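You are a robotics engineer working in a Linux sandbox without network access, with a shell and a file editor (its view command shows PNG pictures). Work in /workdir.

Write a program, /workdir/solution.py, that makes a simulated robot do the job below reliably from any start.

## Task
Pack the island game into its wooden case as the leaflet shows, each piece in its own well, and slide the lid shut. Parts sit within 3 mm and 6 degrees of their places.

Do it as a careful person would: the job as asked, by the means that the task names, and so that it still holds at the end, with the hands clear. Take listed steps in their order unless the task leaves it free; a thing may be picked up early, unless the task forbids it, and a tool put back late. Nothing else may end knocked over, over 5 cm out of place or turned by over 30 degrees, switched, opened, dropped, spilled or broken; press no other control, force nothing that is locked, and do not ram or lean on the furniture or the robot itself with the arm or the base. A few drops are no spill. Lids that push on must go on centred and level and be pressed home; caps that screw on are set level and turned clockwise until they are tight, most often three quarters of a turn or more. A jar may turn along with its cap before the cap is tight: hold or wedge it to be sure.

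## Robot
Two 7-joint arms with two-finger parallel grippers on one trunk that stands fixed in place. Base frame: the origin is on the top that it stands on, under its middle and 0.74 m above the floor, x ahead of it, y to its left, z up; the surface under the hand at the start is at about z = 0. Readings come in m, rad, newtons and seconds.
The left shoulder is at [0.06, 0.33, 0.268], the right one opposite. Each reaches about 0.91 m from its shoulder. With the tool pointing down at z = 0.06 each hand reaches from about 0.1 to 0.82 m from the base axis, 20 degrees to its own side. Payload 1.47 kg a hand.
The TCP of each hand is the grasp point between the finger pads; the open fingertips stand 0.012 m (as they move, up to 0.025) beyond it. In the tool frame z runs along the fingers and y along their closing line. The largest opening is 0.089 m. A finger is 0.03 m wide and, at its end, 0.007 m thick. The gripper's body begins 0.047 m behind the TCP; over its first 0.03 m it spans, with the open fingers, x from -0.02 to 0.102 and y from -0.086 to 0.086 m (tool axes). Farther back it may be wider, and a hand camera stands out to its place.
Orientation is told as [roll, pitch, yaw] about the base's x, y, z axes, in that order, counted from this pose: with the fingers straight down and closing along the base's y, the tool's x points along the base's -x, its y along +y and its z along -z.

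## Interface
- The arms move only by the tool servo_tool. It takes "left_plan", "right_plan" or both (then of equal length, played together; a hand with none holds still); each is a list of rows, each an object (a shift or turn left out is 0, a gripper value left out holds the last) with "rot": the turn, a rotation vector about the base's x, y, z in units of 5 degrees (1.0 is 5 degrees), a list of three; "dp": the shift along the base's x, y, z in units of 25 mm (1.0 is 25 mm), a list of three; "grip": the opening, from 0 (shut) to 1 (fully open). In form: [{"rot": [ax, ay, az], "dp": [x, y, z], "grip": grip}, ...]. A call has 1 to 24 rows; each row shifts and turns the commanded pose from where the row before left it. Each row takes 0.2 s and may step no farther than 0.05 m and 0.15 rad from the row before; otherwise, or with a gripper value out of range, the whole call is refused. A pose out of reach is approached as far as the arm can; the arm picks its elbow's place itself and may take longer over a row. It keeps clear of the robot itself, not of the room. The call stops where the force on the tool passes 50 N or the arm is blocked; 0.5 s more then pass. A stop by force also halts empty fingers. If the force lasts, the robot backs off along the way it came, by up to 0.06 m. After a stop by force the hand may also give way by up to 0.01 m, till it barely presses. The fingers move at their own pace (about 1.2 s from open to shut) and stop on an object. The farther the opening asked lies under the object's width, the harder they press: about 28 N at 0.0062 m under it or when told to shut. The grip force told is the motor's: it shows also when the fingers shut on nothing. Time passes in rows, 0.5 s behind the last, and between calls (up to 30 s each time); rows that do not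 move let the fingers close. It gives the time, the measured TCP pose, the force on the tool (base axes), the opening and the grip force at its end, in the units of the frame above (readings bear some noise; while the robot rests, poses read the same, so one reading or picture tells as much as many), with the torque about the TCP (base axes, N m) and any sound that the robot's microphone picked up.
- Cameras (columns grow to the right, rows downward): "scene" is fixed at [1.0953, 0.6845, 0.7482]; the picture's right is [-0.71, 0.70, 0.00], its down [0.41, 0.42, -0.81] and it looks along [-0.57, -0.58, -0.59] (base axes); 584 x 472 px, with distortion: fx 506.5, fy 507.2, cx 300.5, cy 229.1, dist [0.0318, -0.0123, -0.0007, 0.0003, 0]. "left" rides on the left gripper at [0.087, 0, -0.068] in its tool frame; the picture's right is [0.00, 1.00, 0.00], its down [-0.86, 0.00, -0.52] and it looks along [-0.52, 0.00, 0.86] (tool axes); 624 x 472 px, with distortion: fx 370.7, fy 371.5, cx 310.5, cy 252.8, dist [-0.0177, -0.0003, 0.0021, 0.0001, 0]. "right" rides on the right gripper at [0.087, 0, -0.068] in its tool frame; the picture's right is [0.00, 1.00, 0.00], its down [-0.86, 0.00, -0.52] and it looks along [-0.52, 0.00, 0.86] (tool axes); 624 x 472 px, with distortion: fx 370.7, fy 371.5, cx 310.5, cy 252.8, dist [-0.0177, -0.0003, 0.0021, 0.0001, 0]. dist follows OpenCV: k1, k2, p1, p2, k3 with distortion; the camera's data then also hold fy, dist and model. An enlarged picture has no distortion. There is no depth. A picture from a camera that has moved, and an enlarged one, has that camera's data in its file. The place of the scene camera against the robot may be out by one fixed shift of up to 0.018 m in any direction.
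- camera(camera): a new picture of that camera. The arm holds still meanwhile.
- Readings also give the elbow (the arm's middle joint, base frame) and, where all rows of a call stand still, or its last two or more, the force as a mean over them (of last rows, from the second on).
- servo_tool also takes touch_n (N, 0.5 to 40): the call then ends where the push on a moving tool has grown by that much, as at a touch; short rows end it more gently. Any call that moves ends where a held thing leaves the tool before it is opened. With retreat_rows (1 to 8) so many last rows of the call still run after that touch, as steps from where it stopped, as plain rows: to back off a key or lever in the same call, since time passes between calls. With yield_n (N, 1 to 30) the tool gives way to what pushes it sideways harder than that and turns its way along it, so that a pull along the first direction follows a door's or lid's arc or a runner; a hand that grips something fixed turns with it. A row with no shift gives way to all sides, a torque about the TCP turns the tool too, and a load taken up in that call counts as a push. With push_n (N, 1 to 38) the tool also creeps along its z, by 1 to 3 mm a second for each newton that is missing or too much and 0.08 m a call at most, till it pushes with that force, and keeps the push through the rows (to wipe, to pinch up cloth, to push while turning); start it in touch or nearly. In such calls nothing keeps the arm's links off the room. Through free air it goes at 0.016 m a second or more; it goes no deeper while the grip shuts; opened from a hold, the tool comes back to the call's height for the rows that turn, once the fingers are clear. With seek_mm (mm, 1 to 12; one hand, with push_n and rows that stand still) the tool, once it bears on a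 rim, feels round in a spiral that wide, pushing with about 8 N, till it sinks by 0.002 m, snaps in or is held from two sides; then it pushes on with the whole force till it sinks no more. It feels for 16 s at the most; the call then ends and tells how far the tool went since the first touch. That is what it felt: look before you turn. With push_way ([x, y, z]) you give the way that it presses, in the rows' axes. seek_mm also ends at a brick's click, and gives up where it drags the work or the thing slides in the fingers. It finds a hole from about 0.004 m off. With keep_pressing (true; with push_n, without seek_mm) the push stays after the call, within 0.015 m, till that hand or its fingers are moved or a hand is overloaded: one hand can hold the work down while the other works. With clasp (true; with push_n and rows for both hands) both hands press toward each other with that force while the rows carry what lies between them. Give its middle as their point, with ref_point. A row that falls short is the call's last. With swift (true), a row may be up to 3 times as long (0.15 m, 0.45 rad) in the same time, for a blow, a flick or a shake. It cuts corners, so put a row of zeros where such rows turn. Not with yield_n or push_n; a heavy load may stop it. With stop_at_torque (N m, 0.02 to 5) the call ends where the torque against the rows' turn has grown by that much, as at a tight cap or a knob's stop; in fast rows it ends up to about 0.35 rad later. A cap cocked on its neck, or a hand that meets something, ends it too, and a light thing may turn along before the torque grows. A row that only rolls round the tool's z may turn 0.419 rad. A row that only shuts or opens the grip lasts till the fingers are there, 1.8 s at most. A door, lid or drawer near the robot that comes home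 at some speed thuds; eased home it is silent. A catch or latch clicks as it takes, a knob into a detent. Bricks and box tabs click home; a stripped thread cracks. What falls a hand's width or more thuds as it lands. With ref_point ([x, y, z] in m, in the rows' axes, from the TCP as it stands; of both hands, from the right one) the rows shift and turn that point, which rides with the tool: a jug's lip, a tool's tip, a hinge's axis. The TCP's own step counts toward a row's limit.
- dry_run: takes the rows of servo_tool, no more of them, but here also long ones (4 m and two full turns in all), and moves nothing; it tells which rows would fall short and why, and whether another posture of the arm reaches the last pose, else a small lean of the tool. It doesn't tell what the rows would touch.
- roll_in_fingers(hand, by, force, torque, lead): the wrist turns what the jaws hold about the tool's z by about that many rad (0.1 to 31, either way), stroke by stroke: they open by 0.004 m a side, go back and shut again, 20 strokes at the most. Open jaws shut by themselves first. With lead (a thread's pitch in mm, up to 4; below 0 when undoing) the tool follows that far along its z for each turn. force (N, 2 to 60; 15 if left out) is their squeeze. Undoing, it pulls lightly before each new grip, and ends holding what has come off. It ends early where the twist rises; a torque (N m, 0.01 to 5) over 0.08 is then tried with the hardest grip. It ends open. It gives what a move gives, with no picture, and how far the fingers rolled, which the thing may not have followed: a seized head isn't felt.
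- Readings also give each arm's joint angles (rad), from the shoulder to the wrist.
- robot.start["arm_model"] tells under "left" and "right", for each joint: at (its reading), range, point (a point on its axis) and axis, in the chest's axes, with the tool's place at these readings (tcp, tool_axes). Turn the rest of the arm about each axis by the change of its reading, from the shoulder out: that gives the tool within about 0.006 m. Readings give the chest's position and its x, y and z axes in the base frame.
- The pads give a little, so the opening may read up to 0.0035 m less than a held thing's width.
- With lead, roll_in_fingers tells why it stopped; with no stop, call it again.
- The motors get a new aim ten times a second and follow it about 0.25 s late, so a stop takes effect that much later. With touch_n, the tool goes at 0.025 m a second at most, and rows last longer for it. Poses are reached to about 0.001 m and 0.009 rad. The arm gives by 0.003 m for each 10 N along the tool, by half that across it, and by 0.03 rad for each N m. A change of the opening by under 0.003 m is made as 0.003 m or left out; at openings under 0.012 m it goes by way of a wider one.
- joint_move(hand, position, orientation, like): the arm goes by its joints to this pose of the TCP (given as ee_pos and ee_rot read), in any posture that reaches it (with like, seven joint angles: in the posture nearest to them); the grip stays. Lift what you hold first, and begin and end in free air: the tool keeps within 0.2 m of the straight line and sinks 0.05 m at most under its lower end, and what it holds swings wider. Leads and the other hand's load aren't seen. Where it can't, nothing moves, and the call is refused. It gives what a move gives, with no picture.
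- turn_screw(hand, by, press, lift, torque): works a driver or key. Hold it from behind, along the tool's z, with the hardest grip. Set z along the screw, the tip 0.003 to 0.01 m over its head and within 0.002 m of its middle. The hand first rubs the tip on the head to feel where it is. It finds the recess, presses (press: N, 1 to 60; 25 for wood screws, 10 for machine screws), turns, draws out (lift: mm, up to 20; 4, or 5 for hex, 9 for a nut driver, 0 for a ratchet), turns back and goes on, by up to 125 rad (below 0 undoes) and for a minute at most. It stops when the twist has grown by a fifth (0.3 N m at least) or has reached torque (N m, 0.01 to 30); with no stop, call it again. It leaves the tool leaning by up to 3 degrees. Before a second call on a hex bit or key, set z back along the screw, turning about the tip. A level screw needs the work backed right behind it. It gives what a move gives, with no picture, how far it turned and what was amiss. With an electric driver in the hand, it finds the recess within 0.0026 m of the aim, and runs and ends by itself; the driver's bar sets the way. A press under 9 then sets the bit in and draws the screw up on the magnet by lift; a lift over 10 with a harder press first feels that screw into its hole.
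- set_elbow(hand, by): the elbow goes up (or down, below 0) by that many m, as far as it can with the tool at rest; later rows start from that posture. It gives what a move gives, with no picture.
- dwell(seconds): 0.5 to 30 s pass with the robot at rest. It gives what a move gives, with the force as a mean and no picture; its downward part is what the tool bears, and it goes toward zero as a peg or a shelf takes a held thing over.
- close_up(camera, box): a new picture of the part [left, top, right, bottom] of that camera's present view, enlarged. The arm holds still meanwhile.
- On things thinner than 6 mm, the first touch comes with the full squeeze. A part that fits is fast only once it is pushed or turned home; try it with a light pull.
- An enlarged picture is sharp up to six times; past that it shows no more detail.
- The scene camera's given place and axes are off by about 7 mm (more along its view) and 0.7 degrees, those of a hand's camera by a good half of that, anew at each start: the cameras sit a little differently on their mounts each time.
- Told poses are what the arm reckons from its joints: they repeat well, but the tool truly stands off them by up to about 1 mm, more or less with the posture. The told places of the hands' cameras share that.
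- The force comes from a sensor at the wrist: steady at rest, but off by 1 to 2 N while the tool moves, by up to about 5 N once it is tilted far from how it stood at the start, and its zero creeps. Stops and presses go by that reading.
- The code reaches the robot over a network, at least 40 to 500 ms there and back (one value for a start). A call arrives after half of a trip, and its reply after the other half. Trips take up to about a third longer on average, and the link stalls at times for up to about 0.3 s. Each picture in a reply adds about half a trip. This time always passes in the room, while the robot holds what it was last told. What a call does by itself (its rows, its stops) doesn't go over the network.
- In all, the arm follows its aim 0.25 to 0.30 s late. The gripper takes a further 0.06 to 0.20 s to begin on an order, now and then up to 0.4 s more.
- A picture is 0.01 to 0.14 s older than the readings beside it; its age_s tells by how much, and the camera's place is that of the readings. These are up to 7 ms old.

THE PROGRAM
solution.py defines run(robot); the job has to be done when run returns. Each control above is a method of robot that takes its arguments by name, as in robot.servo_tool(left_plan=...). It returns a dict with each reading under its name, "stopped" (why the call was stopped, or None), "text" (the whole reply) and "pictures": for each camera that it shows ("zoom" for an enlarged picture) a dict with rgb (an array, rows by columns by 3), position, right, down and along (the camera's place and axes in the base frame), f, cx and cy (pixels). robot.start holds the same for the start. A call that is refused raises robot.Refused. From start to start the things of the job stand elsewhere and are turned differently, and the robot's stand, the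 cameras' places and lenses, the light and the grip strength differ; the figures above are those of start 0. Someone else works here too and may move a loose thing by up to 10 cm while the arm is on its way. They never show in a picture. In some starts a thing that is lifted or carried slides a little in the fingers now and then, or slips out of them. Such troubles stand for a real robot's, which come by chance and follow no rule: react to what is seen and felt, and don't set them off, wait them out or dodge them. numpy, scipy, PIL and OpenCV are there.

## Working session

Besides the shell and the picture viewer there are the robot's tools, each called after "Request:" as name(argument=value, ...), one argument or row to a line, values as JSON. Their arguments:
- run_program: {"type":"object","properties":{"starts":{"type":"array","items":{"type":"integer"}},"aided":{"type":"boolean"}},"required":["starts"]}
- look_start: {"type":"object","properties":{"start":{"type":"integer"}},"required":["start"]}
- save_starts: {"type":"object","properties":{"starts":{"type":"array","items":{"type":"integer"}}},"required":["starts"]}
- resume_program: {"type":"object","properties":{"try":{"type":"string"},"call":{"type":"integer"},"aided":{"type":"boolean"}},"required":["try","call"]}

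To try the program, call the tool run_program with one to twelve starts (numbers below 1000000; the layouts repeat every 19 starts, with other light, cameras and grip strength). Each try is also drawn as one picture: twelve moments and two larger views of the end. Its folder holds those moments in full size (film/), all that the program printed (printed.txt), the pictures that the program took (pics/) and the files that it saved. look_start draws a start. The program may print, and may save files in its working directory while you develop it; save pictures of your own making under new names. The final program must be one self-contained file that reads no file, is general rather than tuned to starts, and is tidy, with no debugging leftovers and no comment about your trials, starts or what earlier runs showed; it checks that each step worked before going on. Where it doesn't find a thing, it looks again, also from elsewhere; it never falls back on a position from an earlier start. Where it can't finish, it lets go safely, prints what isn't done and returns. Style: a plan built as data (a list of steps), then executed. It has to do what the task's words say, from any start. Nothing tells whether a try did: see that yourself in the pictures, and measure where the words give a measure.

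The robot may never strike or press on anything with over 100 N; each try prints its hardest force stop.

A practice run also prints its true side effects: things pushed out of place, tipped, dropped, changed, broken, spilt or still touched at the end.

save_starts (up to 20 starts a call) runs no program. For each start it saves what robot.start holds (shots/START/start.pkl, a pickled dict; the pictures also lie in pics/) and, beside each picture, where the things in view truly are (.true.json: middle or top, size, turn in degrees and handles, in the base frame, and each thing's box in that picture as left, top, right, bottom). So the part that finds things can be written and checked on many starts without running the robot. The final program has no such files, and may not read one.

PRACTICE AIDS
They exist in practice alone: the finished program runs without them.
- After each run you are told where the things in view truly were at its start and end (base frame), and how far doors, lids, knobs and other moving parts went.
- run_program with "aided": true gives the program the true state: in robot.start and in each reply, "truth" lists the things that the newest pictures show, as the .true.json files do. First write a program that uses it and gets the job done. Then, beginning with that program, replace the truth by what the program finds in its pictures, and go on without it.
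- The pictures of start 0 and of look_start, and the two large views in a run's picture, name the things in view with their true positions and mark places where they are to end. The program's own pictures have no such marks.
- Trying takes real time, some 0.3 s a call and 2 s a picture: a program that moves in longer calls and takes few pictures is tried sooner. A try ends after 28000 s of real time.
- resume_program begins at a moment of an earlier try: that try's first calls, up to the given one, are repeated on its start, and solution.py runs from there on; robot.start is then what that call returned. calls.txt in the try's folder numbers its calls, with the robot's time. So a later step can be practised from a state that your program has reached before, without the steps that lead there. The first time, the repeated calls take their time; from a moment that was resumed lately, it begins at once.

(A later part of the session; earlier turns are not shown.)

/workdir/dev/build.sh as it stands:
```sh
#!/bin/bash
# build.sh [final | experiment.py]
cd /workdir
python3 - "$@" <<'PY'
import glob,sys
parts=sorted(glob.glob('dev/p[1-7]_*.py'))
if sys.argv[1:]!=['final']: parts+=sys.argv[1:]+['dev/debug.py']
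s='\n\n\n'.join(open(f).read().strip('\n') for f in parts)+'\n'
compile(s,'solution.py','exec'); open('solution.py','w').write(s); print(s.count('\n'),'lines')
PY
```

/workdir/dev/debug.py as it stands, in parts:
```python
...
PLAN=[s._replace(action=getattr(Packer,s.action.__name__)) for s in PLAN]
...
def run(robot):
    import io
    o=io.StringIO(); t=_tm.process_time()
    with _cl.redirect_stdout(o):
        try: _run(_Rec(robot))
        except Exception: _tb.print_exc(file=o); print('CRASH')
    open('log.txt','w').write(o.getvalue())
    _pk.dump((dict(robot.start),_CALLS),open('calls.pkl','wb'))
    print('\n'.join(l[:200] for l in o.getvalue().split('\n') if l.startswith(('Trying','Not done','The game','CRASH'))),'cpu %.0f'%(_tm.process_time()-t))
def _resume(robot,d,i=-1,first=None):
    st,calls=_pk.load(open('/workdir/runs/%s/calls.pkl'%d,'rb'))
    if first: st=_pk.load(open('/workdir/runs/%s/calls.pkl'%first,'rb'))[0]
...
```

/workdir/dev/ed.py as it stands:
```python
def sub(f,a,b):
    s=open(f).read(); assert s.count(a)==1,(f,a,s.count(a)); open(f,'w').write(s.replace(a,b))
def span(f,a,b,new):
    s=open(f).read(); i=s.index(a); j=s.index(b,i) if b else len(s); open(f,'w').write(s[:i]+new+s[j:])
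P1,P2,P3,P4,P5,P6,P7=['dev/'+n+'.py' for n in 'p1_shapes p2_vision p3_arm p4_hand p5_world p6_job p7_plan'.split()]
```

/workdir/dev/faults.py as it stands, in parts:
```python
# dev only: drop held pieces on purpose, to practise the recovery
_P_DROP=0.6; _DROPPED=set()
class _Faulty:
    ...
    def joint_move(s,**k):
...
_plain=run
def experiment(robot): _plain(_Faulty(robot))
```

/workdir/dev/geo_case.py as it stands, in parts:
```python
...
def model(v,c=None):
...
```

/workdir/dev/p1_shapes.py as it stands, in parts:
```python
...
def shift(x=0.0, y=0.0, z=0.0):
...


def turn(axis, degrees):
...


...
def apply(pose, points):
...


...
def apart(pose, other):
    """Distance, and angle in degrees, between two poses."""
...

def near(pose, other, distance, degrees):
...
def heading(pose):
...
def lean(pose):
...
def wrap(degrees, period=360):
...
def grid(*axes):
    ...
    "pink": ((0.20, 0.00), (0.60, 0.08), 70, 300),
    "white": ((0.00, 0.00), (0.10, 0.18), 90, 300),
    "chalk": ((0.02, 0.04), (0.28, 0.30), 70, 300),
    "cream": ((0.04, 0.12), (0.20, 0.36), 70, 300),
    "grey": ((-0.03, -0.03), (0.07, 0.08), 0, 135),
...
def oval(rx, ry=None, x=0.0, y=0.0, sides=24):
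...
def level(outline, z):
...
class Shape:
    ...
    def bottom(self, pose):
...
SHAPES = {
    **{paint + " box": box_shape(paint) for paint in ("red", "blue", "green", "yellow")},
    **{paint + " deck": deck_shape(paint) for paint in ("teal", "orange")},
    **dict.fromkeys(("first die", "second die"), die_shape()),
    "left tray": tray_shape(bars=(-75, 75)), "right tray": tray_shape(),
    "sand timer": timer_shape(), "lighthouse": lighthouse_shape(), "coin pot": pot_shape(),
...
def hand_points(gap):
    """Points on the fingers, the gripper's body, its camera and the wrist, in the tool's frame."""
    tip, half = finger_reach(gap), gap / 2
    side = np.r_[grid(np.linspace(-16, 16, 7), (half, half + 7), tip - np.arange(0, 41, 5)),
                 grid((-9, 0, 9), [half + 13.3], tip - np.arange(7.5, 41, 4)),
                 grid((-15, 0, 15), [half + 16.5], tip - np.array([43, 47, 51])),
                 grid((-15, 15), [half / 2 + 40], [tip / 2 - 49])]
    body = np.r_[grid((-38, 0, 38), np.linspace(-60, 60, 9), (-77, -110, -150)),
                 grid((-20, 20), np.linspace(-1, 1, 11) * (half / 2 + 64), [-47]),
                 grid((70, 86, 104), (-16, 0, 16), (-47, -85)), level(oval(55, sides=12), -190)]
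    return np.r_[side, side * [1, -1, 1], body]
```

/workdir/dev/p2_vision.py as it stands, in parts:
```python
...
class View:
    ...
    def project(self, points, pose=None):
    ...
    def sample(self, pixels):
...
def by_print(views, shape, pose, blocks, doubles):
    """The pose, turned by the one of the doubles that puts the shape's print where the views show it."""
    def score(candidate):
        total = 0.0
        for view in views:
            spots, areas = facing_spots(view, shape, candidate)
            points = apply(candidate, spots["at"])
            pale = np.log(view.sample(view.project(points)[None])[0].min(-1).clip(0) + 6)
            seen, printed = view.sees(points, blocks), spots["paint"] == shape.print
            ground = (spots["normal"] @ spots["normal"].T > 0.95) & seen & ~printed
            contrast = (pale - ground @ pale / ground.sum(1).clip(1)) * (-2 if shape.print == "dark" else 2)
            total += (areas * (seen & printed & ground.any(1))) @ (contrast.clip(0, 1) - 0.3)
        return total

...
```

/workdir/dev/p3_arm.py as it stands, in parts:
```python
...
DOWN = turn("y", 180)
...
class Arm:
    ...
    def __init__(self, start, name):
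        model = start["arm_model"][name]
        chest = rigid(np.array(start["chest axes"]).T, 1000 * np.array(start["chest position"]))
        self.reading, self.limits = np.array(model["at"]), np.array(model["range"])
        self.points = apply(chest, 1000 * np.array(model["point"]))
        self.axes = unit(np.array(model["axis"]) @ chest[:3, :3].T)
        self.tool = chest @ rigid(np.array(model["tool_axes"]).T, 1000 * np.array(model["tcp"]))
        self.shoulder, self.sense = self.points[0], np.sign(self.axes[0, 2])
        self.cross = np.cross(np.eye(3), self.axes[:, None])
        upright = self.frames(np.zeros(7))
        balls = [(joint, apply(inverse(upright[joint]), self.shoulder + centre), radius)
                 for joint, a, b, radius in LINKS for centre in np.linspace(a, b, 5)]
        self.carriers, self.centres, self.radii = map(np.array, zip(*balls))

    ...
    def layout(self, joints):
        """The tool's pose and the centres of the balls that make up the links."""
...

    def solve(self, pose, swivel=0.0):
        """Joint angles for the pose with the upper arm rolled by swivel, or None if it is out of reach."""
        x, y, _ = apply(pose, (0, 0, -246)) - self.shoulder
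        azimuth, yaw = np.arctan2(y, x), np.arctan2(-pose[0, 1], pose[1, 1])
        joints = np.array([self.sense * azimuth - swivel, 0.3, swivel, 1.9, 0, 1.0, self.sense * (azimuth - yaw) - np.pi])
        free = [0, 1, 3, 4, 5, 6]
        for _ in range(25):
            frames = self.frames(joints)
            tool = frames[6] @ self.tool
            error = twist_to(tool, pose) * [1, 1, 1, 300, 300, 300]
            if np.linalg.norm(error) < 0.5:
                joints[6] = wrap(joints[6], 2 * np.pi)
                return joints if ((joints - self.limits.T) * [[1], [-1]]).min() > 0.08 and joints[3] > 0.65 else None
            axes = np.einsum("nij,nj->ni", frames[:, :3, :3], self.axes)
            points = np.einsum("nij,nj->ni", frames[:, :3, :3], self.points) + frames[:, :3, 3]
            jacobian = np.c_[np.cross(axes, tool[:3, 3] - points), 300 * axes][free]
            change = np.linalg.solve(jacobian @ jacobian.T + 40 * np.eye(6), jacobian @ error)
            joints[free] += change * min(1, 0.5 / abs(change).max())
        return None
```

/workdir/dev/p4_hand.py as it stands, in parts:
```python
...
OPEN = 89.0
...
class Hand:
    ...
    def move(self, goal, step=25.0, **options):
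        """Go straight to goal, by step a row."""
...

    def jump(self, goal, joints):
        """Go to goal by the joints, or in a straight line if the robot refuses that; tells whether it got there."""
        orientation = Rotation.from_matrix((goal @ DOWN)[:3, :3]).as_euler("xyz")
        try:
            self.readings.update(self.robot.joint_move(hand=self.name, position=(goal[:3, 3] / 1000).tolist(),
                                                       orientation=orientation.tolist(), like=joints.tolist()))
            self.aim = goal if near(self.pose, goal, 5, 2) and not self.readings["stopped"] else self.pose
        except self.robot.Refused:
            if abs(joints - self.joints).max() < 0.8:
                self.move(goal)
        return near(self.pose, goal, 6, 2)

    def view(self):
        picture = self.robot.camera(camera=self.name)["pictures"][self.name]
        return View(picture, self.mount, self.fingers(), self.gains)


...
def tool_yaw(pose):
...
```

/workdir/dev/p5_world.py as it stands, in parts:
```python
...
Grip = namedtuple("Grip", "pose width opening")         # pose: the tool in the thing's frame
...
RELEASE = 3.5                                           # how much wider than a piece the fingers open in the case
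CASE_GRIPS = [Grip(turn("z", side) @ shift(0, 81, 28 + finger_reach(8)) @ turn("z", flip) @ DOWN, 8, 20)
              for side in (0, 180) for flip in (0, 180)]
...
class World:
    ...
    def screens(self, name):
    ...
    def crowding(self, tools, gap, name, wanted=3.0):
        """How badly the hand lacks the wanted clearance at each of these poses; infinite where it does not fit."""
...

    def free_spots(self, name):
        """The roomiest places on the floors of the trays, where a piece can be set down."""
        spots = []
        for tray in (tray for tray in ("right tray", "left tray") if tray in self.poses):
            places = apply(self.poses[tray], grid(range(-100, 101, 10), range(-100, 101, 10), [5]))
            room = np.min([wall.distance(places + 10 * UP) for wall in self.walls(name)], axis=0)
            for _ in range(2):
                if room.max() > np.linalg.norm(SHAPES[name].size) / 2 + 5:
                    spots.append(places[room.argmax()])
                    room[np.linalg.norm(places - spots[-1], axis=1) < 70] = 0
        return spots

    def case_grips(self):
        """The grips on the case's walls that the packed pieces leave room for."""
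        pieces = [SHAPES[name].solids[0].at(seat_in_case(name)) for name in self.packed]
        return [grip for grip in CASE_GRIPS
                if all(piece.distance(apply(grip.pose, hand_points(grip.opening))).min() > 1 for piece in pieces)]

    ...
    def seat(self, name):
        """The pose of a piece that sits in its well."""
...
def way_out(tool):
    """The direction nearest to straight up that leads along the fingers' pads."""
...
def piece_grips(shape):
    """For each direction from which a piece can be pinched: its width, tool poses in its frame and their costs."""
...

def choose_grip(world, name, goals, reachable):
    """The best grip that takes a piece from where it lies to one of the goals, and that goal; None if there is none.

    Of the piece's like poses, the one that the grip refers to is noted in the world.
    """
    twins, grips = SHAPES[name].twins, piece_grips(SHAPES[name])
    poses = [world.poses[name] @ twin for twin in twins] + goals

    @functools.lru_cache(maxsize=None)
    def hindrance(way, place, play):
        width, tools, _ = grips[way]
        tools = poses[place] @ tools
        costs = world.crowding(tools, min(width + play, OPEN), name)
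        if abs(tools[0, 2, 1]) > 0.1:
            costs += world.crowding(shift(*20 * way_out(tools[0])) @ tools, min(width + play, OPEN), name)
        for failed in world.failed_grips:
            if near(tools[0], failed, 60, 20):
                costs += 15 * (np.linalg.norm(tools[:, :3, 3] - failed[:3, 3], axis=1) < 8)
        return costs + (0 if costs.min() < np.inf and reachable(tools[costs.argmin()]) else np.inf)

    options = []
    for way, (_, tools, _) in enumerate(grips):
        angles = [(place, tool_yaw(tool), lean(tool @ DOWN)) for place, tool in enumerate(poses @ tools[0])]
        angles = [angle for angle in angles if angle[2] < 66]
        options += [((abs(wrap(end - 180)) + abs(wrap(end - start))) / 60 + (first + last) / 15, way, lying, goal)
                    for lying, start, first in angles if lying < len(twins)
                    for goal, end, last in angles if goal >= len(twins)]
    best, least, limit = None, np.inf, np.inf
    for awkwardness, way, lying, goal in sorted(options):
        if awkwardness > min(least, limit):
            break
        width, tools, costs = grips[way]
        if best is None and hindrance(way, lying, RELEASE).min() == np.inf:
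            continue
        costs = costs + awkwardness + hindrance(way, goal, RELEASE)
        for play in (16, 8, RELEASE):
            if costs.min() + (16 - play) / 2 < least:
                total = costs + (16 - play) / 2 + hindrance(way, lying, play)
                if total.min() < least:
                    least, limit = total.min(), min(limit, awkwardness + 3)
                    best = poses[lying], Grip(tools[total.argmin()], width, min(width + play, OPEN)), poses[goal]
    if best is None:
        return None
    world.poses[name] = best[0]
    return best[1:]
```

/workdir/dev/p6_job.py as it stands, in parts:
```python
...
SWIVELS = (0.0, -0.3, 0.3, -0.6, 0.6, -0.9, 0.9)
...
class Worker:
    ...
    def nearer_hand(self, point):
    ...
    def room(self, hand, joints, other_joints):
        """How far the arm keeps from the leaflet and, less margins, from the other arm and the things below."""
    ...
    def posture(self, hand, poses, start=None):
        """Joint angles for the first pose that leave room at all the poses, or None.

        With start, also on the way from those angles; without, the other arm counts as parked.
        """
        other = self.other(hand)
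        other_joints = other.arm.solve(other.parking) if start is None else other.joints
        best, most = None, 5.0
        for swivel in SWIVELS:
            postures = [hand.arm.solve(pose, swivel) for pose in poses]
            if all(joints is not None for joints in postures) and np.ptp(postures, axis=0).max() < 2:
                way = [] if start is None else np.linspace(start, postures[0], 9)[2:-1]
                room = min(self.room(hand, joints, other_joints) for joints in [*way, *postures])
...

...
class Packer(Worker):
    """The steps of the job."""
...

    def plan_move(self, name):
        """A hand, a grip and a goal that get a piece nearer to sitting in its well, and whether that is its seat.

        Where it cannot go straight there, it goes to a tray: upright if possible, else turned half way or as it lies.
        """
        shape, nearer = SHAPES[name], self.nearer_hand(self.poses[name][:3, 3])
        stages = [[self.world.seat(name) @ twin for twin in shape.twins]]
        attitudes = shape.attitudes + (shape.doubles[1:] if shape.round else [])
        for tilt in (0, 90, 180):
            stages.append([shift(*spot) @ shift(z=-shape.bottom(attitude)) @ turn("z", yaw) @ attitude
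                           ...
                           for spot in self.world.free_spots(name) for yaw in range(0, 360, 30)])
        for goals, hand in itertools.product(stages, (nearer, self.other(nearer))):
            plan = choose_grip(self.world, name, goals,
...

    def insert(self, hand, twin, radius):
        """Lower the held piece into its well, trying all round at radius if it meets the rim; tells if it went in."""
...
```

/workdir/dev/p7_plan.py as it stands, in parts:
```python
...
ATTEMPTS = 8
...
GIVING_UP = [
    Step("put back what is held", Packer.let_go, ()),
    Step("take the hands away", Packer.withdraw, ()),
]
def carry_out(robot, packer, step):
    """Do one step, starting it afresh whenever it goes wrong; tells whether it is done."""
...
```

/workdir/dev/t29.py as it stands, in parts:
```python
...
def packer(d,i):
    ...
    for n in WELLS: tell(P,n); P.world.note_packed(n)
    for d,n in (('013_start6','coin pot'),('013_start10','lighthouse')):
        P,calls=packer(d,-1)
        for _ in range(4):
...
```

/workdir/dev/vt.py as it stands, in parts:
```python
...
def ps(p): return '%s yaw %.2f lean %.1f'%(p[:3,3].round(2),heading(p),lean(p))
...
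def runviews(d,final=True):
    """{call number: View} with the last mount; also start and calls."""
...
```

```bash
cd /workdir && python3 - <<'E'
exec(open('dev/ed.py').read())
sub(P1,'"cream": ((0.04, 0.12),','"cream": ((0.01, 0.03),')
sub(P1,'"white": ((0.00, 0.00), (0.10, 0.18), 90, 300)','"white": ((0.00, 0.00), (0.10, 0.18), 80, 300)')
span(P1,"    body = np.r_[grid((-38","    return np.r_[side,",'''    body = np.r_[grid((-41, 41), np.linspace(-60, 60, 9), (-75, -89, -103, -117, -133, -150)),
                 grid((-23, 23), np.linspace(-1, 1, 13) * (half / 2 + 64), (-47, -61)),
                 grid((70, 88, 106), (-22, -7, 7, 22), (-47, -66, -85)), level(oval(55, sides=12), -190)]
''')
sub(P2,'''            pale = np.log(view.sample(view.project(points)[None])[0].min(-1).clip(0) + 6)
''','''            rgb = view.sample(view.project(points)[None])[0]
            ink = -rgb.max(-1) if shape.print == "dark" else rgb.min(-1)
''')
sub(P2,'''            contrast = (pale - ground @ pale / ground.sum(1).clip(1)) * (-2 if shape.print == "dark" else 2)
''','''            contrast = 3 * (ink * ground.sum(1) - ground @ ink) / (ground @ rgb.max(-1)).clip(1)
''')
sub(P3,'''        self.reading, self.limits = np.array(model["at"]), np.array(model["range"])
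''','''        self.reading, self.limits = np.array(model["at"]), np.array(model["range"])
        self.limits[3, 0], self.limits[4], self.limits[5, 0] = 0.55, (-2.4, 2.4), 0.1       # no straight joints
''')
sub(P3,'''    def solve(self, pose, swivel=0.0):
        """Joint angles for the pose with the upper arm rolled by swivel, or None if it is out of reach."""
        x, y, _ = apply(pose, (0, 0, -246)) - self.shoulder
        azimuth, yaw = np.arctan2(y, x), np.arctan2(-pose[0, 1], pose[1, 1])
        joints = np.array([self.sense * azimuth - swivel, 0.3, swivel, 1.9, 0, 1.0, self.sense * (azimuth - yaw) - np.pi])
''','''    def solve(self, pose, swivel=0.0, margin=0.08):
        """Joint angles for the pose with the upper arm rolled by swivel, or None if they lack that margin."""
        x, y, z = apply(pose, (0, 0, -246)) - self.shoulder
        if np.linalg.norm((x, y, z)) > 730:
            return None
        azimuth, yaw = self.sense * np.arctan2(y, x), self.sense * np.arctan2(-pose[0, 1], pose[1, 1])
        joints = np.array([azimuth - swivel, 0.3, swivel, 1.9, 0, 1.0, azimuth - yaw - np.pi])
''')
sub(P3,".min() > 0.08 and joints[3] > 0.65 else None",".min() > margin else None")
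span(P4,"    def jump(self","    def view(self)",'''    def jump(self, goal, joints):
        """Go to goal by the joints, in shorter legs if the robot refuses that; tells whether it got there."""
        orientation = Rotation.from_matrix((goal @ DOWN)[:3, :3]).as_euler("xyz")
        try:
            self.readings.update(self.robot.joint_move(hand=self.name, position=(goal[:3, 3] / 1000).tolist(),
                                                       orientation=orientation.tolist(), like=joints.tolist()))
            self.aim = goal if near(self.pose, goal, 5, 2) and not self.readings["stopped"] else self.pose
        except self.robot.Refused:
            if abs(joints - self.joints).max() > 0.9:
                halfway = (self.joints + joints) / 2
                above = goal[2, 3] - self.arm.layout(joints)[0][2, 3]
                return self.jump(shift(z=above / 2) @ self.arm.layout(halfway)[0], halfway) and self.jump(goal, joints)
            self.move(goal)
        return near(self.pose, goal, 6, 2) and not self.readings["stopped"]

''')
sub(P6,'''        With start, also on the way from those angles; without, the other arm counts as parked.
        """
        other = self.other(hand)
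        other_joints = other.arm.solve(other.parking) if start is None else other.joints
        best, most = None, 5.0
        for swivel in SWIVELS:
            postures = [hand.arm.solve(pose, swivel) for pose in poses]
''','''        With start, also on the way from those angles.  Without, it is for a plan: the other arm
        counts as parked, and the margins are wider.
        """
        other = self.other(hand)
        other_joints = other.arm.solve(other.parking) if start is None else other.joints
        best, (most, margin) = None, (14.0, 0.2) if start is None else (5.0, 0.08)
        for swivel in SWIVELS:
            postures = [hand.arm.solve(pose, swivel, margin) for pose in poses]
''')
span(P6,"    def plan_move(self","        for goals, hand in itertools",'''    def plan_move(self, name):
        """A hand, a grip and a goal that get a piece nearer to sitting in its well, and whether that is its seat.

        Where it cannot go straight there, it goes to a tray: upright if possible, else on its side or upside down.
        """
        nearer = self.nearer_hand(self.poses[name][:3, 3])
        stages = [[self.world.seat(name) @ twin for twin in SHAPES[name].twins]]
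        stages += [self.world.resting_poses(name, tilt) for tilt in (0, 90, 180)]
''')
sub(P5,'''    def case_grips(self):''','''    def resting_poses(self, name, tilt):
        """Poses in which a piece can be set down with that tilt, turned so that it is easy to take it on from there."""
        shape, poses = SHAPES[name], []
        for attitude, yaw in itertools.product(shape.attitudes + shape.doubles[1:2] * shape.round, range(0, 360, 30)):
            pose = turn("z", yaw) @ attitude
            handy = tilt or any(abs(wrap(heading(pose @ twin) - heading(self.seat(name)))) < 95 for twin in shape.twins)
            if handy and abs(lean(pose) - tilt) < 1 and pose[0, 2] > -0.1:
                poses.append(shift(z=-shape.bottom(pose)) @ pose)
        return [shift(*spot) @ pose for spot in self.free_spots(name) for pose in poses]

    def case_grips(self):''')
sub(P5,"            for _ in range(2):\n                if room.max()","            for _ in range(3):\n                if room.max()")
span(P5,"def choose_grip(",None,'''def choose_grip(world, name, goals, reachable):
    """The best grip that takes a piece from where it lies to one of the goals, and that goal; None if there is none.

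    Of the piece's like poses, the one that the grip refers to is noted in the world.
    """
    starts, grips = [world.poses[name] @ twin for twin in SHAPES[name].twins], piece_grips(SHAPES[name])

    @functools.lru_cache(maxsize=None)
    def taking(way, start):
        """For each tool pose of that way, the cost of taking the piece and the best opening for it."""
        width, tools, costs = grips[way]
        tools, openings = starts[start] @ tools, np.minimum(width + PLAYS, OPEN)
        tightest = costs + world.hindrance(tools, openings[0], name)
        if tightest.min() == np.inf or not reachable(tools[tightest.argmin()]):
            return costs + np.inf, None
        costs = np.array([tightest, *(costs + world.hindrance(tools, gap, name) for gap in openings[1:])])
        costs += (PLAYS.max() - PLAYS[:, None]) / 2
        return costs.min(0), openings[costs.argmin(0)]

    options = []
    for way, (_, tools, _) in enumerate(grips):
        ends = [[(number, tool_yaw(tool), lean(tool @ DOWN)) for number, pose in enumerate(poses)
                 for tool in [pose @ tools[0]] if lean(tool @ DOWN) < 66] for poses in (starts, goals)]
        options += [((abs(wrap(yaw - 180)) + abs(wrap(yaw - first_yaw))) / 60 + (tilt + first_tilt) / 15,
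                     way, start, goal) for (start, first_yaw, first_tilt), (goal, yaw, tilt) in itertools.product(*ends)]
    best, least, patience = None, np.inf, 60
    for awkwardness, way, start, goal in sorted(options):
        patience -= best is not None
        if awkwardness > least or patience < -len(goals):
            break
        (width, tools, _), (costs, openings) = grips[way], taking(way, start)
        if awkwardness + costs.min() < least:
            costs = awkwardness + costs + world.hindrance(goals[goal] @ tools, width + RELEASE, name)
            choice = costs.argmin()
            if costs[choice] < least and reachable(goals[goal] @ tools[choice]):
                best, least = (starts[start], Grip(tools[choice], width, openings[choice]), goals[goal]), costs[choice]
    if best is None:
        return None
    world.poses[name] = best[0]
    return best[1:]
''')
sub(P5,'''    def free_spots(self''','''    def hindrance(self, tools, gap, name):
        """The crowding at these parallel poses and on the way out of them, and more where a grip has failed."""
        costs = self.crowding(tools, gap, name)
        if lean(tools[0] @ DOWN) > 6:
            costs += self.crowding(shift(*20 * way_out(tools[0])) @ tools, gap, name)
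        for failed in self.failed_grips:
            if near(tools[0], failed, 60, 20):
                costs += 15 * (np.linalg.norm(tools[:, :3, 3] - failed[:3, 3], axis=1) < 8)
        return costs

    def free_spots(self''')
sub(P5,"CASE_GRIPS = [","PLAYS = np.array([RELEASE, 8, 16])                      # the same on the way to it, as far as there is room\nCASE_GRIPS = [")
s=open('dev/t29.py').read()
s=s.replace("for d,n in (('013_start6','coin pot'),('013_start10','lighthouse')):","for d,n,i in (('013_start6','coin pot',-1),('013_start10','lighthouse',-1),('015_start16','red box',89),('015_start18','green box',126),('015_start18','orange deck',345)):").replace("packer(d,-1)","packer(d,i); print(ps(P.poses[n]))")
open('dev/t29.py','w').write(s)
E
python3 dev/t29.py; python3 - <<'E'
import sys; sys.path.insert(0,'dev')
from t29 import *
V,start,calls=runviews('runs/015_start16'); P,_=packer('015_start16',58); n='red box'
print(ps(by_print([V[53],V[55],V[57]],SHAPES[n],P.poses[n],P.world.screens(n),SHAPES[n].doubles)))
E
```

```text
red box right final w 32.0 48.0 rel [-0.  0. -1.] pick y-180 l0 place [434. -76.  48.] y180 l0 1.5s
blue box right final w 32.0 48.0 rel [ 0.   0.  -2.5] pick y-180 l0 place [434. -24.  47.] y180 l0 0.7s
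green box right final w 32.0 48.0 rel [ 0.   0.  -2.5] pick y-180 l0 place [434.  28.  47.] y180 l0 0.7s
yellow box right final w 32.0 48.0 rel [ 0.   0.  -2.5] pick y-180 l0 place [434.  80.  47.] y180 l0 0.7s
teal deck right final w 18.0 34.0 rel [-0.   0.  -5.5] pick y-90 l0 place [486. -64.  47.] y-90 l0 0.9s
orange deck right final w 18.0 34.0 rel [-0.   0.  -5.5] pick y-90 l0 place [526. -64.  47.] y-90 l0 0.9s
sand timer right final w 75 89.0 rel [ 0.  0. -1.] pick y-180 l0 place [485.  26.  39.] y180 l0 1.3s
lighthouse right final w 19.5 35.5 rel [ 0.  0. -7.] pick y-110 l0 place [484.  91.  47.] y-105 l0 0.5s
coin pot left final w 30 46.0 rel [ 4.5  0.  -1. ] pick y-135 l0 place [524.  85.  49.] y-135 l0 0.6s
first die right final w 20.0 36.0 rel [0.  0.  0.5] pick y-180 l0 place [529.   2.  48.] y180 l0 0.6s
second die left final w 20.0 36.0 rel [0.  0.  0.5] pick y-176 l0 place [529.  42.  48.] y180 l0 0.1s
[625.34 203.85  15.  ] yaw 38.20 lean 90.0
coin pot left lay 0 w 30 46.0 rel [-0.  0. -1.] pick y128 l33 place [ 536. -306.   33.] y150 l60 1.7s
coin pot right final w 30 46.0 rel [ 4.5  0.  -1. ] pick y-135 l0 place [523.  96.  49.] y-135 l0 0.3s
[531.2   87.84  23.71] yaw 77.98 lean 121.7
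lighthouse NONE 0.3s
[ 428.89 -279.43   23.  ] yaw -89.88 lean 180.0
red box right lay 90 w 32.0 48.0 rel [-0.  -0.   3.5] pick y-180 l30 place [ 429. -305.   40.] y-90 l60 1.8s
red box right final w 32.0 48.0 rel [-0.  0. 11.] pick y90 l45 place [499. -84.  50.] y-177 l45 0.2s
[ 433.51 -109.39   21.  ] yaw -147.38 lean 90.0
green box right lay 0 w 42.0 58.0 rel [ 4.5 -0.   9.5] pick y-86 l45 place [ 466. -286.   50.] y-90 l45 1.0s
green box right final w 32.0 48.0 rel [ 0.   0.  -2.5] pick y180 l0 place [434.  88.  47.] y-180 l0 0.1s
[ 543.57 -215.43   14.  ] yaw -94.15 lean 90.0
orange deck right lay 0 w 68.0 84.0 rel [ 0.   0.  -2.5] pick y176 l30 place [ 449. -264.   35.] y120 l60 1.3s
orange deck right final w 18.0 34.0 rel [-0.   0.  -5.5] pick y30 l0 place [526.  -3.  47.] y90 l0 0.2s
[475.81 -81.5   35.72] yaw -128.05 lean 117.5
```

```bash
cd /workdir && python3 - <<'E'
exec(open('dev/ed.py').read())
span(P5,"    options = []\n    for way","    best, least, patience",'''    def approaches(poses, way):
        tools = [pose @ grips[way][1][0] for pose in poses]
        return [(number, tool_yaw(tool), lean(tool @ DOWN)) for number, tool in enumerate(tools) if tool[2, 2] < -0.4]

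    trips = [apart(starts[0], goal)[0] for goal in goals]
    options = [((abs(wrap(yaw - 180)) + abs(wrap(yaw - first_yaw))) / 60 + (tilt + first_tilt) / 15 + trips[goal] / 100,
                way, start, goal) for way in range(len(grips))
               for (start, first_yaw, first_tilt), (goal, yaw, tilt)
               in itertools.product(approaches(starts, way), approaches(goals, way))]
''')
s=open('dev/faults.py').read()
s=s.replace("def experiment(robot): _plain(_Faulty(robot))","""def experiment(robot):
    global ATTEMPTS; ATTEMPTS=5
    robot=_Faulty(robot); P=Packer(robot); bad=[]
    for step in PLAN:
        if bad and step.action.__name__!='pack' and 'well' not in step.aim or bad and 'all' in step.aim.split(): break
        if not carry_out(robot,P,step):
            bad.append(step.aim)
            for last in GIVING_UP: carry_out(robot,P,last)
    print('Not done' if bad else 'The game is packed',*bad)""").replace("_P_DROP=0.6","_P_DROP=0.8")
open('dev/faults.py','w').write(s)
s=open('dev/debug.py').read()
s=s.replace("""print('\\n'.join(l[:200] for l in o.getvalue().split('\\n') if l.startswith(('Trying','Not done','The game','CRASH')))""","""L=[l.split(': ',1)[1] if l.startswith('Trying') else l[:150] for l in o.getvalue().split('\\n') if l.startswith(('Trying','Not done','The game','CRASH')) and not('slipped' in l and '_Faulty' in globals())]
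    print(' '.join(k+('x%d'%len(g))*(len(g)>1) for k,g in ((k,list(g)) for k,g in itertools.groupby(L)))""")
open('dev/debug.py','w').write(s)
E
dev/build.sh dev/faults.py
```

```text
2086 lines
```

Request:
run_program(
  starts=[20,23,31,35],
  aided=true,
)

```text
start 20: the program ran to its end; ended at 1713 s after 794 calls; force stops 0; side effects: none; picture: runs/017_start20/film.png
truly, at the start (base frame, m): game case middle [0.532, -0.003, 0.032], turned 88.0 degrees; player box middle [0.424, -0.283, 0.023], turned 90.0 degrees; player box middle [0.424, -0.413, 0.023], turned 90.0 degrees; player box middle [0.424, -0.218, 0.023], turned 90.0 degrees; player box middle [0.424, -0.348, 0.023], turned 90.0 degrees; card deck middle [0.509, -0.258, 0.027], turned 90.0 degrees; card deck middle [0.509, -0.373, 0.027], turned 90.0 degrees; sand timer middle [0.594, -0.38, 0.017], turned -180.0 degrees; game die middle [0.594, -0.282, 0.015], turned 90.0 degrees; game die middle [0.617, 0.293, 0.015], turned 89.0 degrees; coin pot middle [0.615, 0.213, 0.022], turned 89.0 degrees; lighthouse pawn middle [0.594, -0.217, 0.026], turned 90.0 degrees; sliding lid middle [0.475, 0.296, 0.028], turned 89.0 degrees; island game leaflet middle [0.202, -0.069, 0.133], turned 90.0 degrees; island game tray middle [0.509, -0.313, 0.008], turned 90.0 degrees; island game tray middle [0.517, 0.295, 0.009], turned 89.0 degrees
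truly, at the end (base frame, m): game case middle [0.532, -0.003, 0.032], turned 88.0 degrees; player box middle [0.483, -0.078, 0.025], turned 88.0 degrees; player box middle [0.485, -0.026, 0.025], turned 87.0 degrees; player box middle [0.487, 0.025, 0.025], turned 88.0 degrees; player box middle [0.49, 0.077, 0.025], turned 88.0 degrees; card deck middle [0.536, -0.069, 0.028], turned 88.0 degrees; card deck middle [0.576, -0.071, 0.028], turned 88.0 degrees; sand timer middle [0.538, 0.021, 0.023], turned 178.0 degrees; game die middle [0.596, -0.087, 0.031], turned 88.0 degrees; game die middle [0.583, 0.036, 0.023], turned 88.0 degrees; coin pot middle [0.583, 0.082, 0.026], turned 127.0 degrees; lighthouse pawn middle [0.539, 0.086, 0.03], turned 78.0 degrees; sliding lid middle [0.475, 0.296, 0.028], turned 89.0 degrees; island game tray middle [0.517, 0.295, 0.009], turned 89.0 degrees; island game tray middle [0.509, -0.313, 0.008], turned 90.0 degrees; green shorts middle [0.285, -0.612, 0.036], its own corners (two of the hem, then the upper outer ends) [[0.246, -0.661, 0.005], [0.356, -0.641, 0.005], [0.373, -0.664, 0.03], [0.243, -0.704, 0.009]], the middle of its top edge [0.371, -0.621, 0.049], 19% lying open
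the blue box is not between the fingers. the green box is not between the fingers.x2 there is no way to take the first die.x4 Not done put the first die into its well cpu 499

start 23: the program ran to its end; ended at 3030 s after 1481 calls; force stops 0; side effects: none; picture: runs/017_start23/film.png
truly, at the start (base frame, m): game case middle [0.491, 0.098, 0.032], turned 89.0 degrees; player box middle [0.43, -0.185, 0.023], turned 90.0 degrees; player box middle [0.43, -0.315, 0.023], turned 90.0 degrees; player box middle [0.43, -0.12, 0.023], turned 90.0 degrees; player box middle [0.43, -0.25, 0.023], turned 90.0 degrees; card deck middle [0.515, -0.16, 0.027], turned 90.0 degrees; card deck middle [0.515, -0.275, 0.027], turned 90.0 degrees; sand timer middle [0.6, -0.282, 0.017], turned -180.0 degrees; game die middle [0.6, -0.185, 0.015], turned 90.0 degrees; game die middle [0.619, 0.455, 0.015], turned 97.0 degrees; coin pot middle [0.628, 0.376, 0.022], turned 97.0 degrees; lighthouse pawn middle [0.6, -0.12, 0.026], turned 90.0 degrees; sliding lid middle [0.44, 0.556, 0.027], turned -133.0 degrees; island game tray middle [0.519, 0.444, 0.009], turned 97.0 degrees; island game leaflet middle [0.201, -0.038, 0.133], turned 90.0 degrees; island game tray middle [0.515, -0.215, 0.008], turned 90.0 degrees
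truly, at the end (base frame, m): game case middle [0.481, 0.062, 0.032], turned 90.0 degrees; player box middle [0.434, -0.016, 0.025], turned 90.0 degrees; player box middle [0.43, -0.083, 0.031], turned 90.0 degrees; player box middle [0.43, -0.119, 0.023], turned 90.0 degrees; player box middle [0.434, 0.14, 0.025], turned 90.0 degrees; card deck middle [0.487, -0.004, 0.028], turned -90.0 degrees; card deck middle [0.526, -0.004, 0.028], turned 90.0 degrees; sand timer middle [0.486, 0.086, 0.023], turned 0.0 degrees; game die middle [0.529, 0.062, 0.023], turned 90.0 degrees; game die middle [0.53, 0.102, 0.023], turned 90.0 degrees; coin pot middle [0.61, 0.373, 0.022], turned -93.0 degrees; lighthouse pawn middle [0.483, 0.151, 0.03], turned 87.0 degrees; sliding lid middle [0.44, 0.556, 0.027], turned -133.0 degrees; green shorts middle [0.286, -0.512, 0.036], its own corners (two of the hem, then the upper outer ends) [[0.246, -0.56, 0.005], [0.356, -0.54, 0.005], [0.373, -0.563, 0.03], [0.243, -0.603, 0.009]], the middle of its top edge [0.371, -0.52, 0.049], 19% lying open; clothes basket middle [0.295, -0.51, 0.043], turned 90.0 degrees; island game tray middle [0.515, -0.215, 0.008], turned 90.0 degrees
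there is no way to take the blue box.x4 there is no way to take the green box.x5 something is in the way to the teal deck.x3 the coin pot does not sit in its well.x4 Not done put the blue box into its well put the green box into its well put the coin pot into its well cpu 927

start 31: the program ran to its end; ended at 1219 s after 652 calls; force stops 0; side effects: none; picture: runs/017_start31/film.png
truly, at the start (base frame, m): game case middle [0.52, -0.01, 0.032], turned 103.0 degrees; player box middle [0.43, -0.285, 0.023], turned 90.0 degrees; player box middle [0.43, -0.415, 0.023], turned 90.0 degrees; player box middle [0.43, -0.22, 0.023], turned 90.0 degrees; player box middle [0.43, -0.35, 0.023], turned 90.0 degrees; card deck middle [0.515, -0.26, 0.027], turned 90.0 degrees; card deck middle [0.515, -0.375, 0.027], turned 90.0 degrees; sand timer middle [0.6, -0.382, 0.017], turned -180.0 degrees; game die middle [0.6, -0.285, 0.015], turned 90.0 degrees; game die middle [0.625, 0.328, 0.015], turned 92.0 degrees; coin pot middle [0.628, 0.248, 0.022], turned 92.0 degrees; lighthouse pawn middle [0.6, -0.22, 0.026], turned 90.0 degrees; sliding lid middle [0.459, 0.43, 0.027], turned -22.0 degrees; island game leaflet middle [0.237, -0.079, 0.133], turned 94.0 degrees; island game tray middle [0.515, -0.315, 0.008], turned 90.0 degrees; island game tray middle [0.525, 0.324, 0.009], turned 92.0 degrees
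truly, at the end (base frame, m): game case middle [0.52, -0.01, 0.032], turned 103.0 degrees; sliding lid middle [0.519, -0.006, 0.064], turned 103.0 degrees; island game tray middle [0.525, 0.324, 0.009], turned 92.0 degrees; island game tray middle [0.515, -0.315, 0.008], turned 90.0 degrees; green shorts middle [0.286, -0.612, 0.036], its own corners (two of the hem, then the upper outer ends) [[0.246, -0.66, 0.005], [0.356, -0.64, 0.005], [0.373, -0.663, 0.03], [0.243, -0.703, 0.009]], the middle of its top edge [0.371, -0.62, 0.049], 19% lying open; clothes basket middle [0.295, -0.61, 0.043], turned 90.0 degrees
something is in the way to the teal deck.x2 The game is packed cpu 266

start 35: the program ran to its end; ended at 1631 s after 761 calls; force stops 0; side effects: none; picture: runs/017_start35/film.png
truly, at the start (base frame, m): game case middle [0.515, -0.005, 0.032], turned 94.0 degrees; player box middle [0.434, -0.28, 0.023], turned 89.0 degrees; player box middle [0.431, -0.41, 0.023], turned 89.0 degrees; player box middle [0.435, -0.215, 0.023], turned 89.0 degrees; player box middle [0.432, -0.345, 0.023], turned 89.0 degrees; card deck middle [0.519, -0.257, 0.027], turned 89.0 degrees; card deck middle [0.517, -0.372, 0.027], turned 89.0 degrees; sand timer middle [0.602, -0.381, 0.017], turned 179.0 degrees; game die middle [0.604, -0.284, 0.015], turned 89.0 degrees; game die middle [0.617, 0.324, 0.015], turned 94.0 degrees; coin pot middle [0.622, 0.244, 0.022], turned 94.0 degrees; lighthouse pawn middle [0.605, -0.219, 0.026], turned 89.0 degrees; sliding lid middle [0.475, 0.314, 0.028], turned 94.0 degrees; island game tray middle [0.517, 0.317, 0.009], turned 94.0 degrees; island game leaflet middle [0.209, -0.034,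 0.133], turned 92.0 degrees; island game tray middle [0.518, -0.312, 0.008], turned 89.0 degrees
truly, at the end (base frame, m): game case middle [0.513, -0.005, 0.032], turned 93.0 degrees; sliding lid middle [0.513, -0.001, 0.064], turned 93.0 degrees; island game tray middle [0.517, 0.317, 0.009], turned 94.0 degrees; island game tray middle [0.518, -0.313, 0.008], turned 89.0 degrees; green shorts middle [0.286, -0.612, 0.036], its own corners (two of the hem, then the upper outer ends) [[0.246, -0.66, 0.005], [0.356, -0.64, 0.005], [0.373, -0.663, 0.03], [0.243, -0.703, 0.009]], the middle of its top edge [0.371, -0.62, 0.049], 19% lying open; clothes basket middle [0.295, -0.61, 0.043], turned 90.0 degrees
something is in the way to the teal deck.x3 something is in the way to the first die. the first die is not between the fingers. the second die is not between the fingers. The game is packed cpu 328
```

```bash
cd /workdir && cat > dev/fs.py <<'E'
import sys,re,glob,pickle
for d in sorted(glob.glob('runs/%s*'%sys.argv[1])):
    print(d); cur=None; out=''
    for l in open(d+'/log.txt'):
        l=l.strip()
        if l.startswith('> pack ') and l[7:]!=cur:
            if len(out)>len(cur or '')+22: print(out[:int(sys.argv[2]) if sys.argv[2:] else 330])
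            cur=l[7:]; out=' '+cur+':'
        m=re.match(r'#(\d+)',l)
        if m: n=m[1]
        if l.startswith('FAULT'): out+=' DROP#'+n
        if l.startswith('refit') and ' 2.00 False' in l: last=re.sub(r'\.\d(?=[ )])','',l.split('=> ')[1].split(' e')[0])+l[-5:]
        if l.startswith('< locate') and cur: out+=' '+last if 'True' in l else ' NOLOC'
        if l.startswith('< plan_move'): out+=' seat' if 'True]' in l else ' lay'
        if l.startswith('Trying') and 'slipped' not in l: out+=' !'+l.split(': ')[1].replace('the '+cur,'')[:22]+'#'+n
        if l.startswith('> review'): break
    print(out[:330])
E
python3 dev/fs.py 017
```

```text
runs/017_start20
 red box: seat DROP#42 (434 -259 22 y85 l0)m0.96 seat
 blue box: seat DROP#90 (429 -386 22 y88 l0)m0.97 lay ! is not between the fi#115 (434 -416 22 y86 l0)m0.97 seat
 green box: seat DROP#161 (432 -139 15 y59 l89)m0.94 lay (436 -263 20 y89 l90)m0.94 lay ! is not between the fi#209 (436 -263 20 y-119 l90)m0.95 lay ! is not between the fi#232 (436 -263 20 y102 l90)m0.95 lay (508 -384 66 y60 l0)m0.92 seat
 yellow box: seat DROP#310 (427 -309 22 y92 l0)m0.89 seat
 orange deck: (508 -372 26 y90 l0)m0.90 (509 -372 26 y90 l0)m0.89 seat DROP#418 (532 -268 25 y89 l0)m0.88 seat
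 sand timer: seat DROP#466 (589 -342 16 y-93 l0)m0.88 seat
 lighthouse: seat DROP#514 (591 -208 24 y9 l0)m0.78 seat
 coin pot: seat DROP#569 (589 136 23 y-111 l140)m0.82 lay (606 203 20 y24 l0)m0.77 seat
 first die: seat DROP#647 NOLOC (595 -86 30 y88 l90)m0.86 !there is no way to tak#673 (595 -87 30 y88 l90)m0.89 !there is no way to tak#687 (595 -87 29 y88 l91)m0.86 !there is no way to tak#701 (595 -87 30 y88 l90)m0.87 !there is no way to tak#715
 second die: seat DROP#728 (574 215 14 y102 l92)m0.80 lay (605 252 14 y120 l0)m0.75 seat
runs/017_start23
 blue box: seat DROP#80 (431 36 2 y-90 l88)m0.77 NOLOC NOLOC (435 88 3 y86 l86)m0.67 !there is no way to tak#146 (431 36 1 y-89 l88)m0.74 (434 89 0 y-21 l126)m0.66 !there is no way to tak#173 (431 35 1 y-89 l89)m0.74 (433 88 4 y77 l87)m0.63 !there is no way to tak#199 (431 36 1 y-89 l88)m0.74 !there is no way to tak#213
 green box: (434 88 0 y89 l34)m0.55 !there is no way to tak#231 (433 88 4 y84 l87)m0.69 !there is no way to tak#245 (432 88 3 y82 l87)m0.67 !there is no way to tak#259 (435 88 3 y76 l87)m0.67 !there is no way to tak#273 (433 89 1 y-90 l89)m0.68 !there is no way to tak#287
 yellow box: seat DROP#300 (431 -21 59 y6 l89)m0.90 (435 80 4 y89 l90)m0.67 lay (432 -175 20 y72 l89)m0.95 lay (446 -286 22 y119 l0)m0.95 seat
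 teal deck: seat DROP#413 (468 6 42 y179 l104)m0.95 (433 87 -1 y89 l90)m0.78 (433 38 4 y91 l7)m0.45 lay (537 -156 13 y0 l90)m0.96 lay !something is in the wa#489 (536 -156 13 y0 l90)m0.96 (433 87 -1 y89 l90)m0.78 (433 40 0 y-84 l115)m0.78 lay !something is in the wa#539 (536 -156 13 y-179 l90)m0.96 (433 87 -1 y89 l90)m0.80 lay !
 orange deck: seat DROP#657 (516 -231 26 y87 l0)m0.93 (433 86 -1 y89 l90)m0.77 seat
 sand timer: seat DROP#725 (535 -131 16 y-111 l0)m0.92 (433 88 -0 y89 l89)m0.82 seat
 coin pot: seat DROP#806 (584 242 15 y-170 l178)m0.76 (433 88 -1 y89 l90)m0.77 (435 38 -0 y92 l121)m0.68 lay (610 373 19 y18 l178)m0.78 lay (610 373 19 y104 l178)m0.77 lay (610 373 20 y-68 l178)m0.79 lay (610 373 20 y111 l179)m0.78 lay (610 372 20 y-49 l178)m0.75 ! does not sit in its w#965 (610 372 20 y136 l178)m0.79 (433 88 -1
 second die: seat DROP#1428 (625 462 14 y121 l0)m0.79 (436 90 1 y90 l125)m0.71 seat
runs/017_start31
 blue box: seat DROP#64 (430 -418 22 y100 l0)m0.95 seat
 yellow box: seat DROP#132 (482 59 42 y-87 l89)m0.95 seat
 teal deck: seat DROP#184 (565 -57 29 y-168 l90)m0.95 lay (536 -255 13 y0 l90)m0.94 lay !something is in the wa#234 (536 -255 13 y-179 l90)m0.95 lay !something is in the wa#258 (536 -255 13 y-179 l90)m0.95 lay (535 -255 26 y89 l0)m0.91 seat
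 orange deck: seat DROP#330 (518 -363 26 y89 l0)m0.89 seat
 sand timer: seat DROP#378 (579 -218 42 y121 l89)m0.80 lay (466 -266 16 y59 l0)m0.91 seat
 coin pot: seat DROP#476 (542 215 19 y9 l91)m0.86 lay (604 253 20 y-85 l0)m0.86 seat
 second die: seat
runs/017_start35
 green box: seat DROP#92 (436 -201 22 y90 l0)m0.96 seat
 yellow box: seat DROP#140 (442 -331 22 y78 l0)m0.96 seat
 teal deck: seat DROP#188 (550 -59 29 y12 l90)m0.96 lay (540 -253 13 y0 l90)m0.95 lay !something is in the wa#238 (540 -253 13 y0 l90)m0.95 lay !something is in the wa#260 (540 -253 13 y-179 l90)m0.95 lay !something is in the wa#284 (540 -253 13 y0 l90)m0.95 lay (469 -263 26 y0 l0)m0.95 seat
 lighthouse: seat DROP#394 (592 -234 14 y-1 l91)m0.85 lay (558 -364 25 y53 l0)m0.80 seat
 first die: seat DROP#491 (593 -141 10 y130 l1)m0.85 seat !something is in the wa#516 (593 -141 9 y129 l1)m0.85 seat ! is not between the fi#538 (593 -141 9 y130 l1)m0.85 seat
 second die: (616 324 14 y94 l0)m0.89 seat DROP#613 (579 147 9 y90 l1)m0.89 seat ! is not between the fi#640 (579 147 9 y89 l0)m0.90 seat
```

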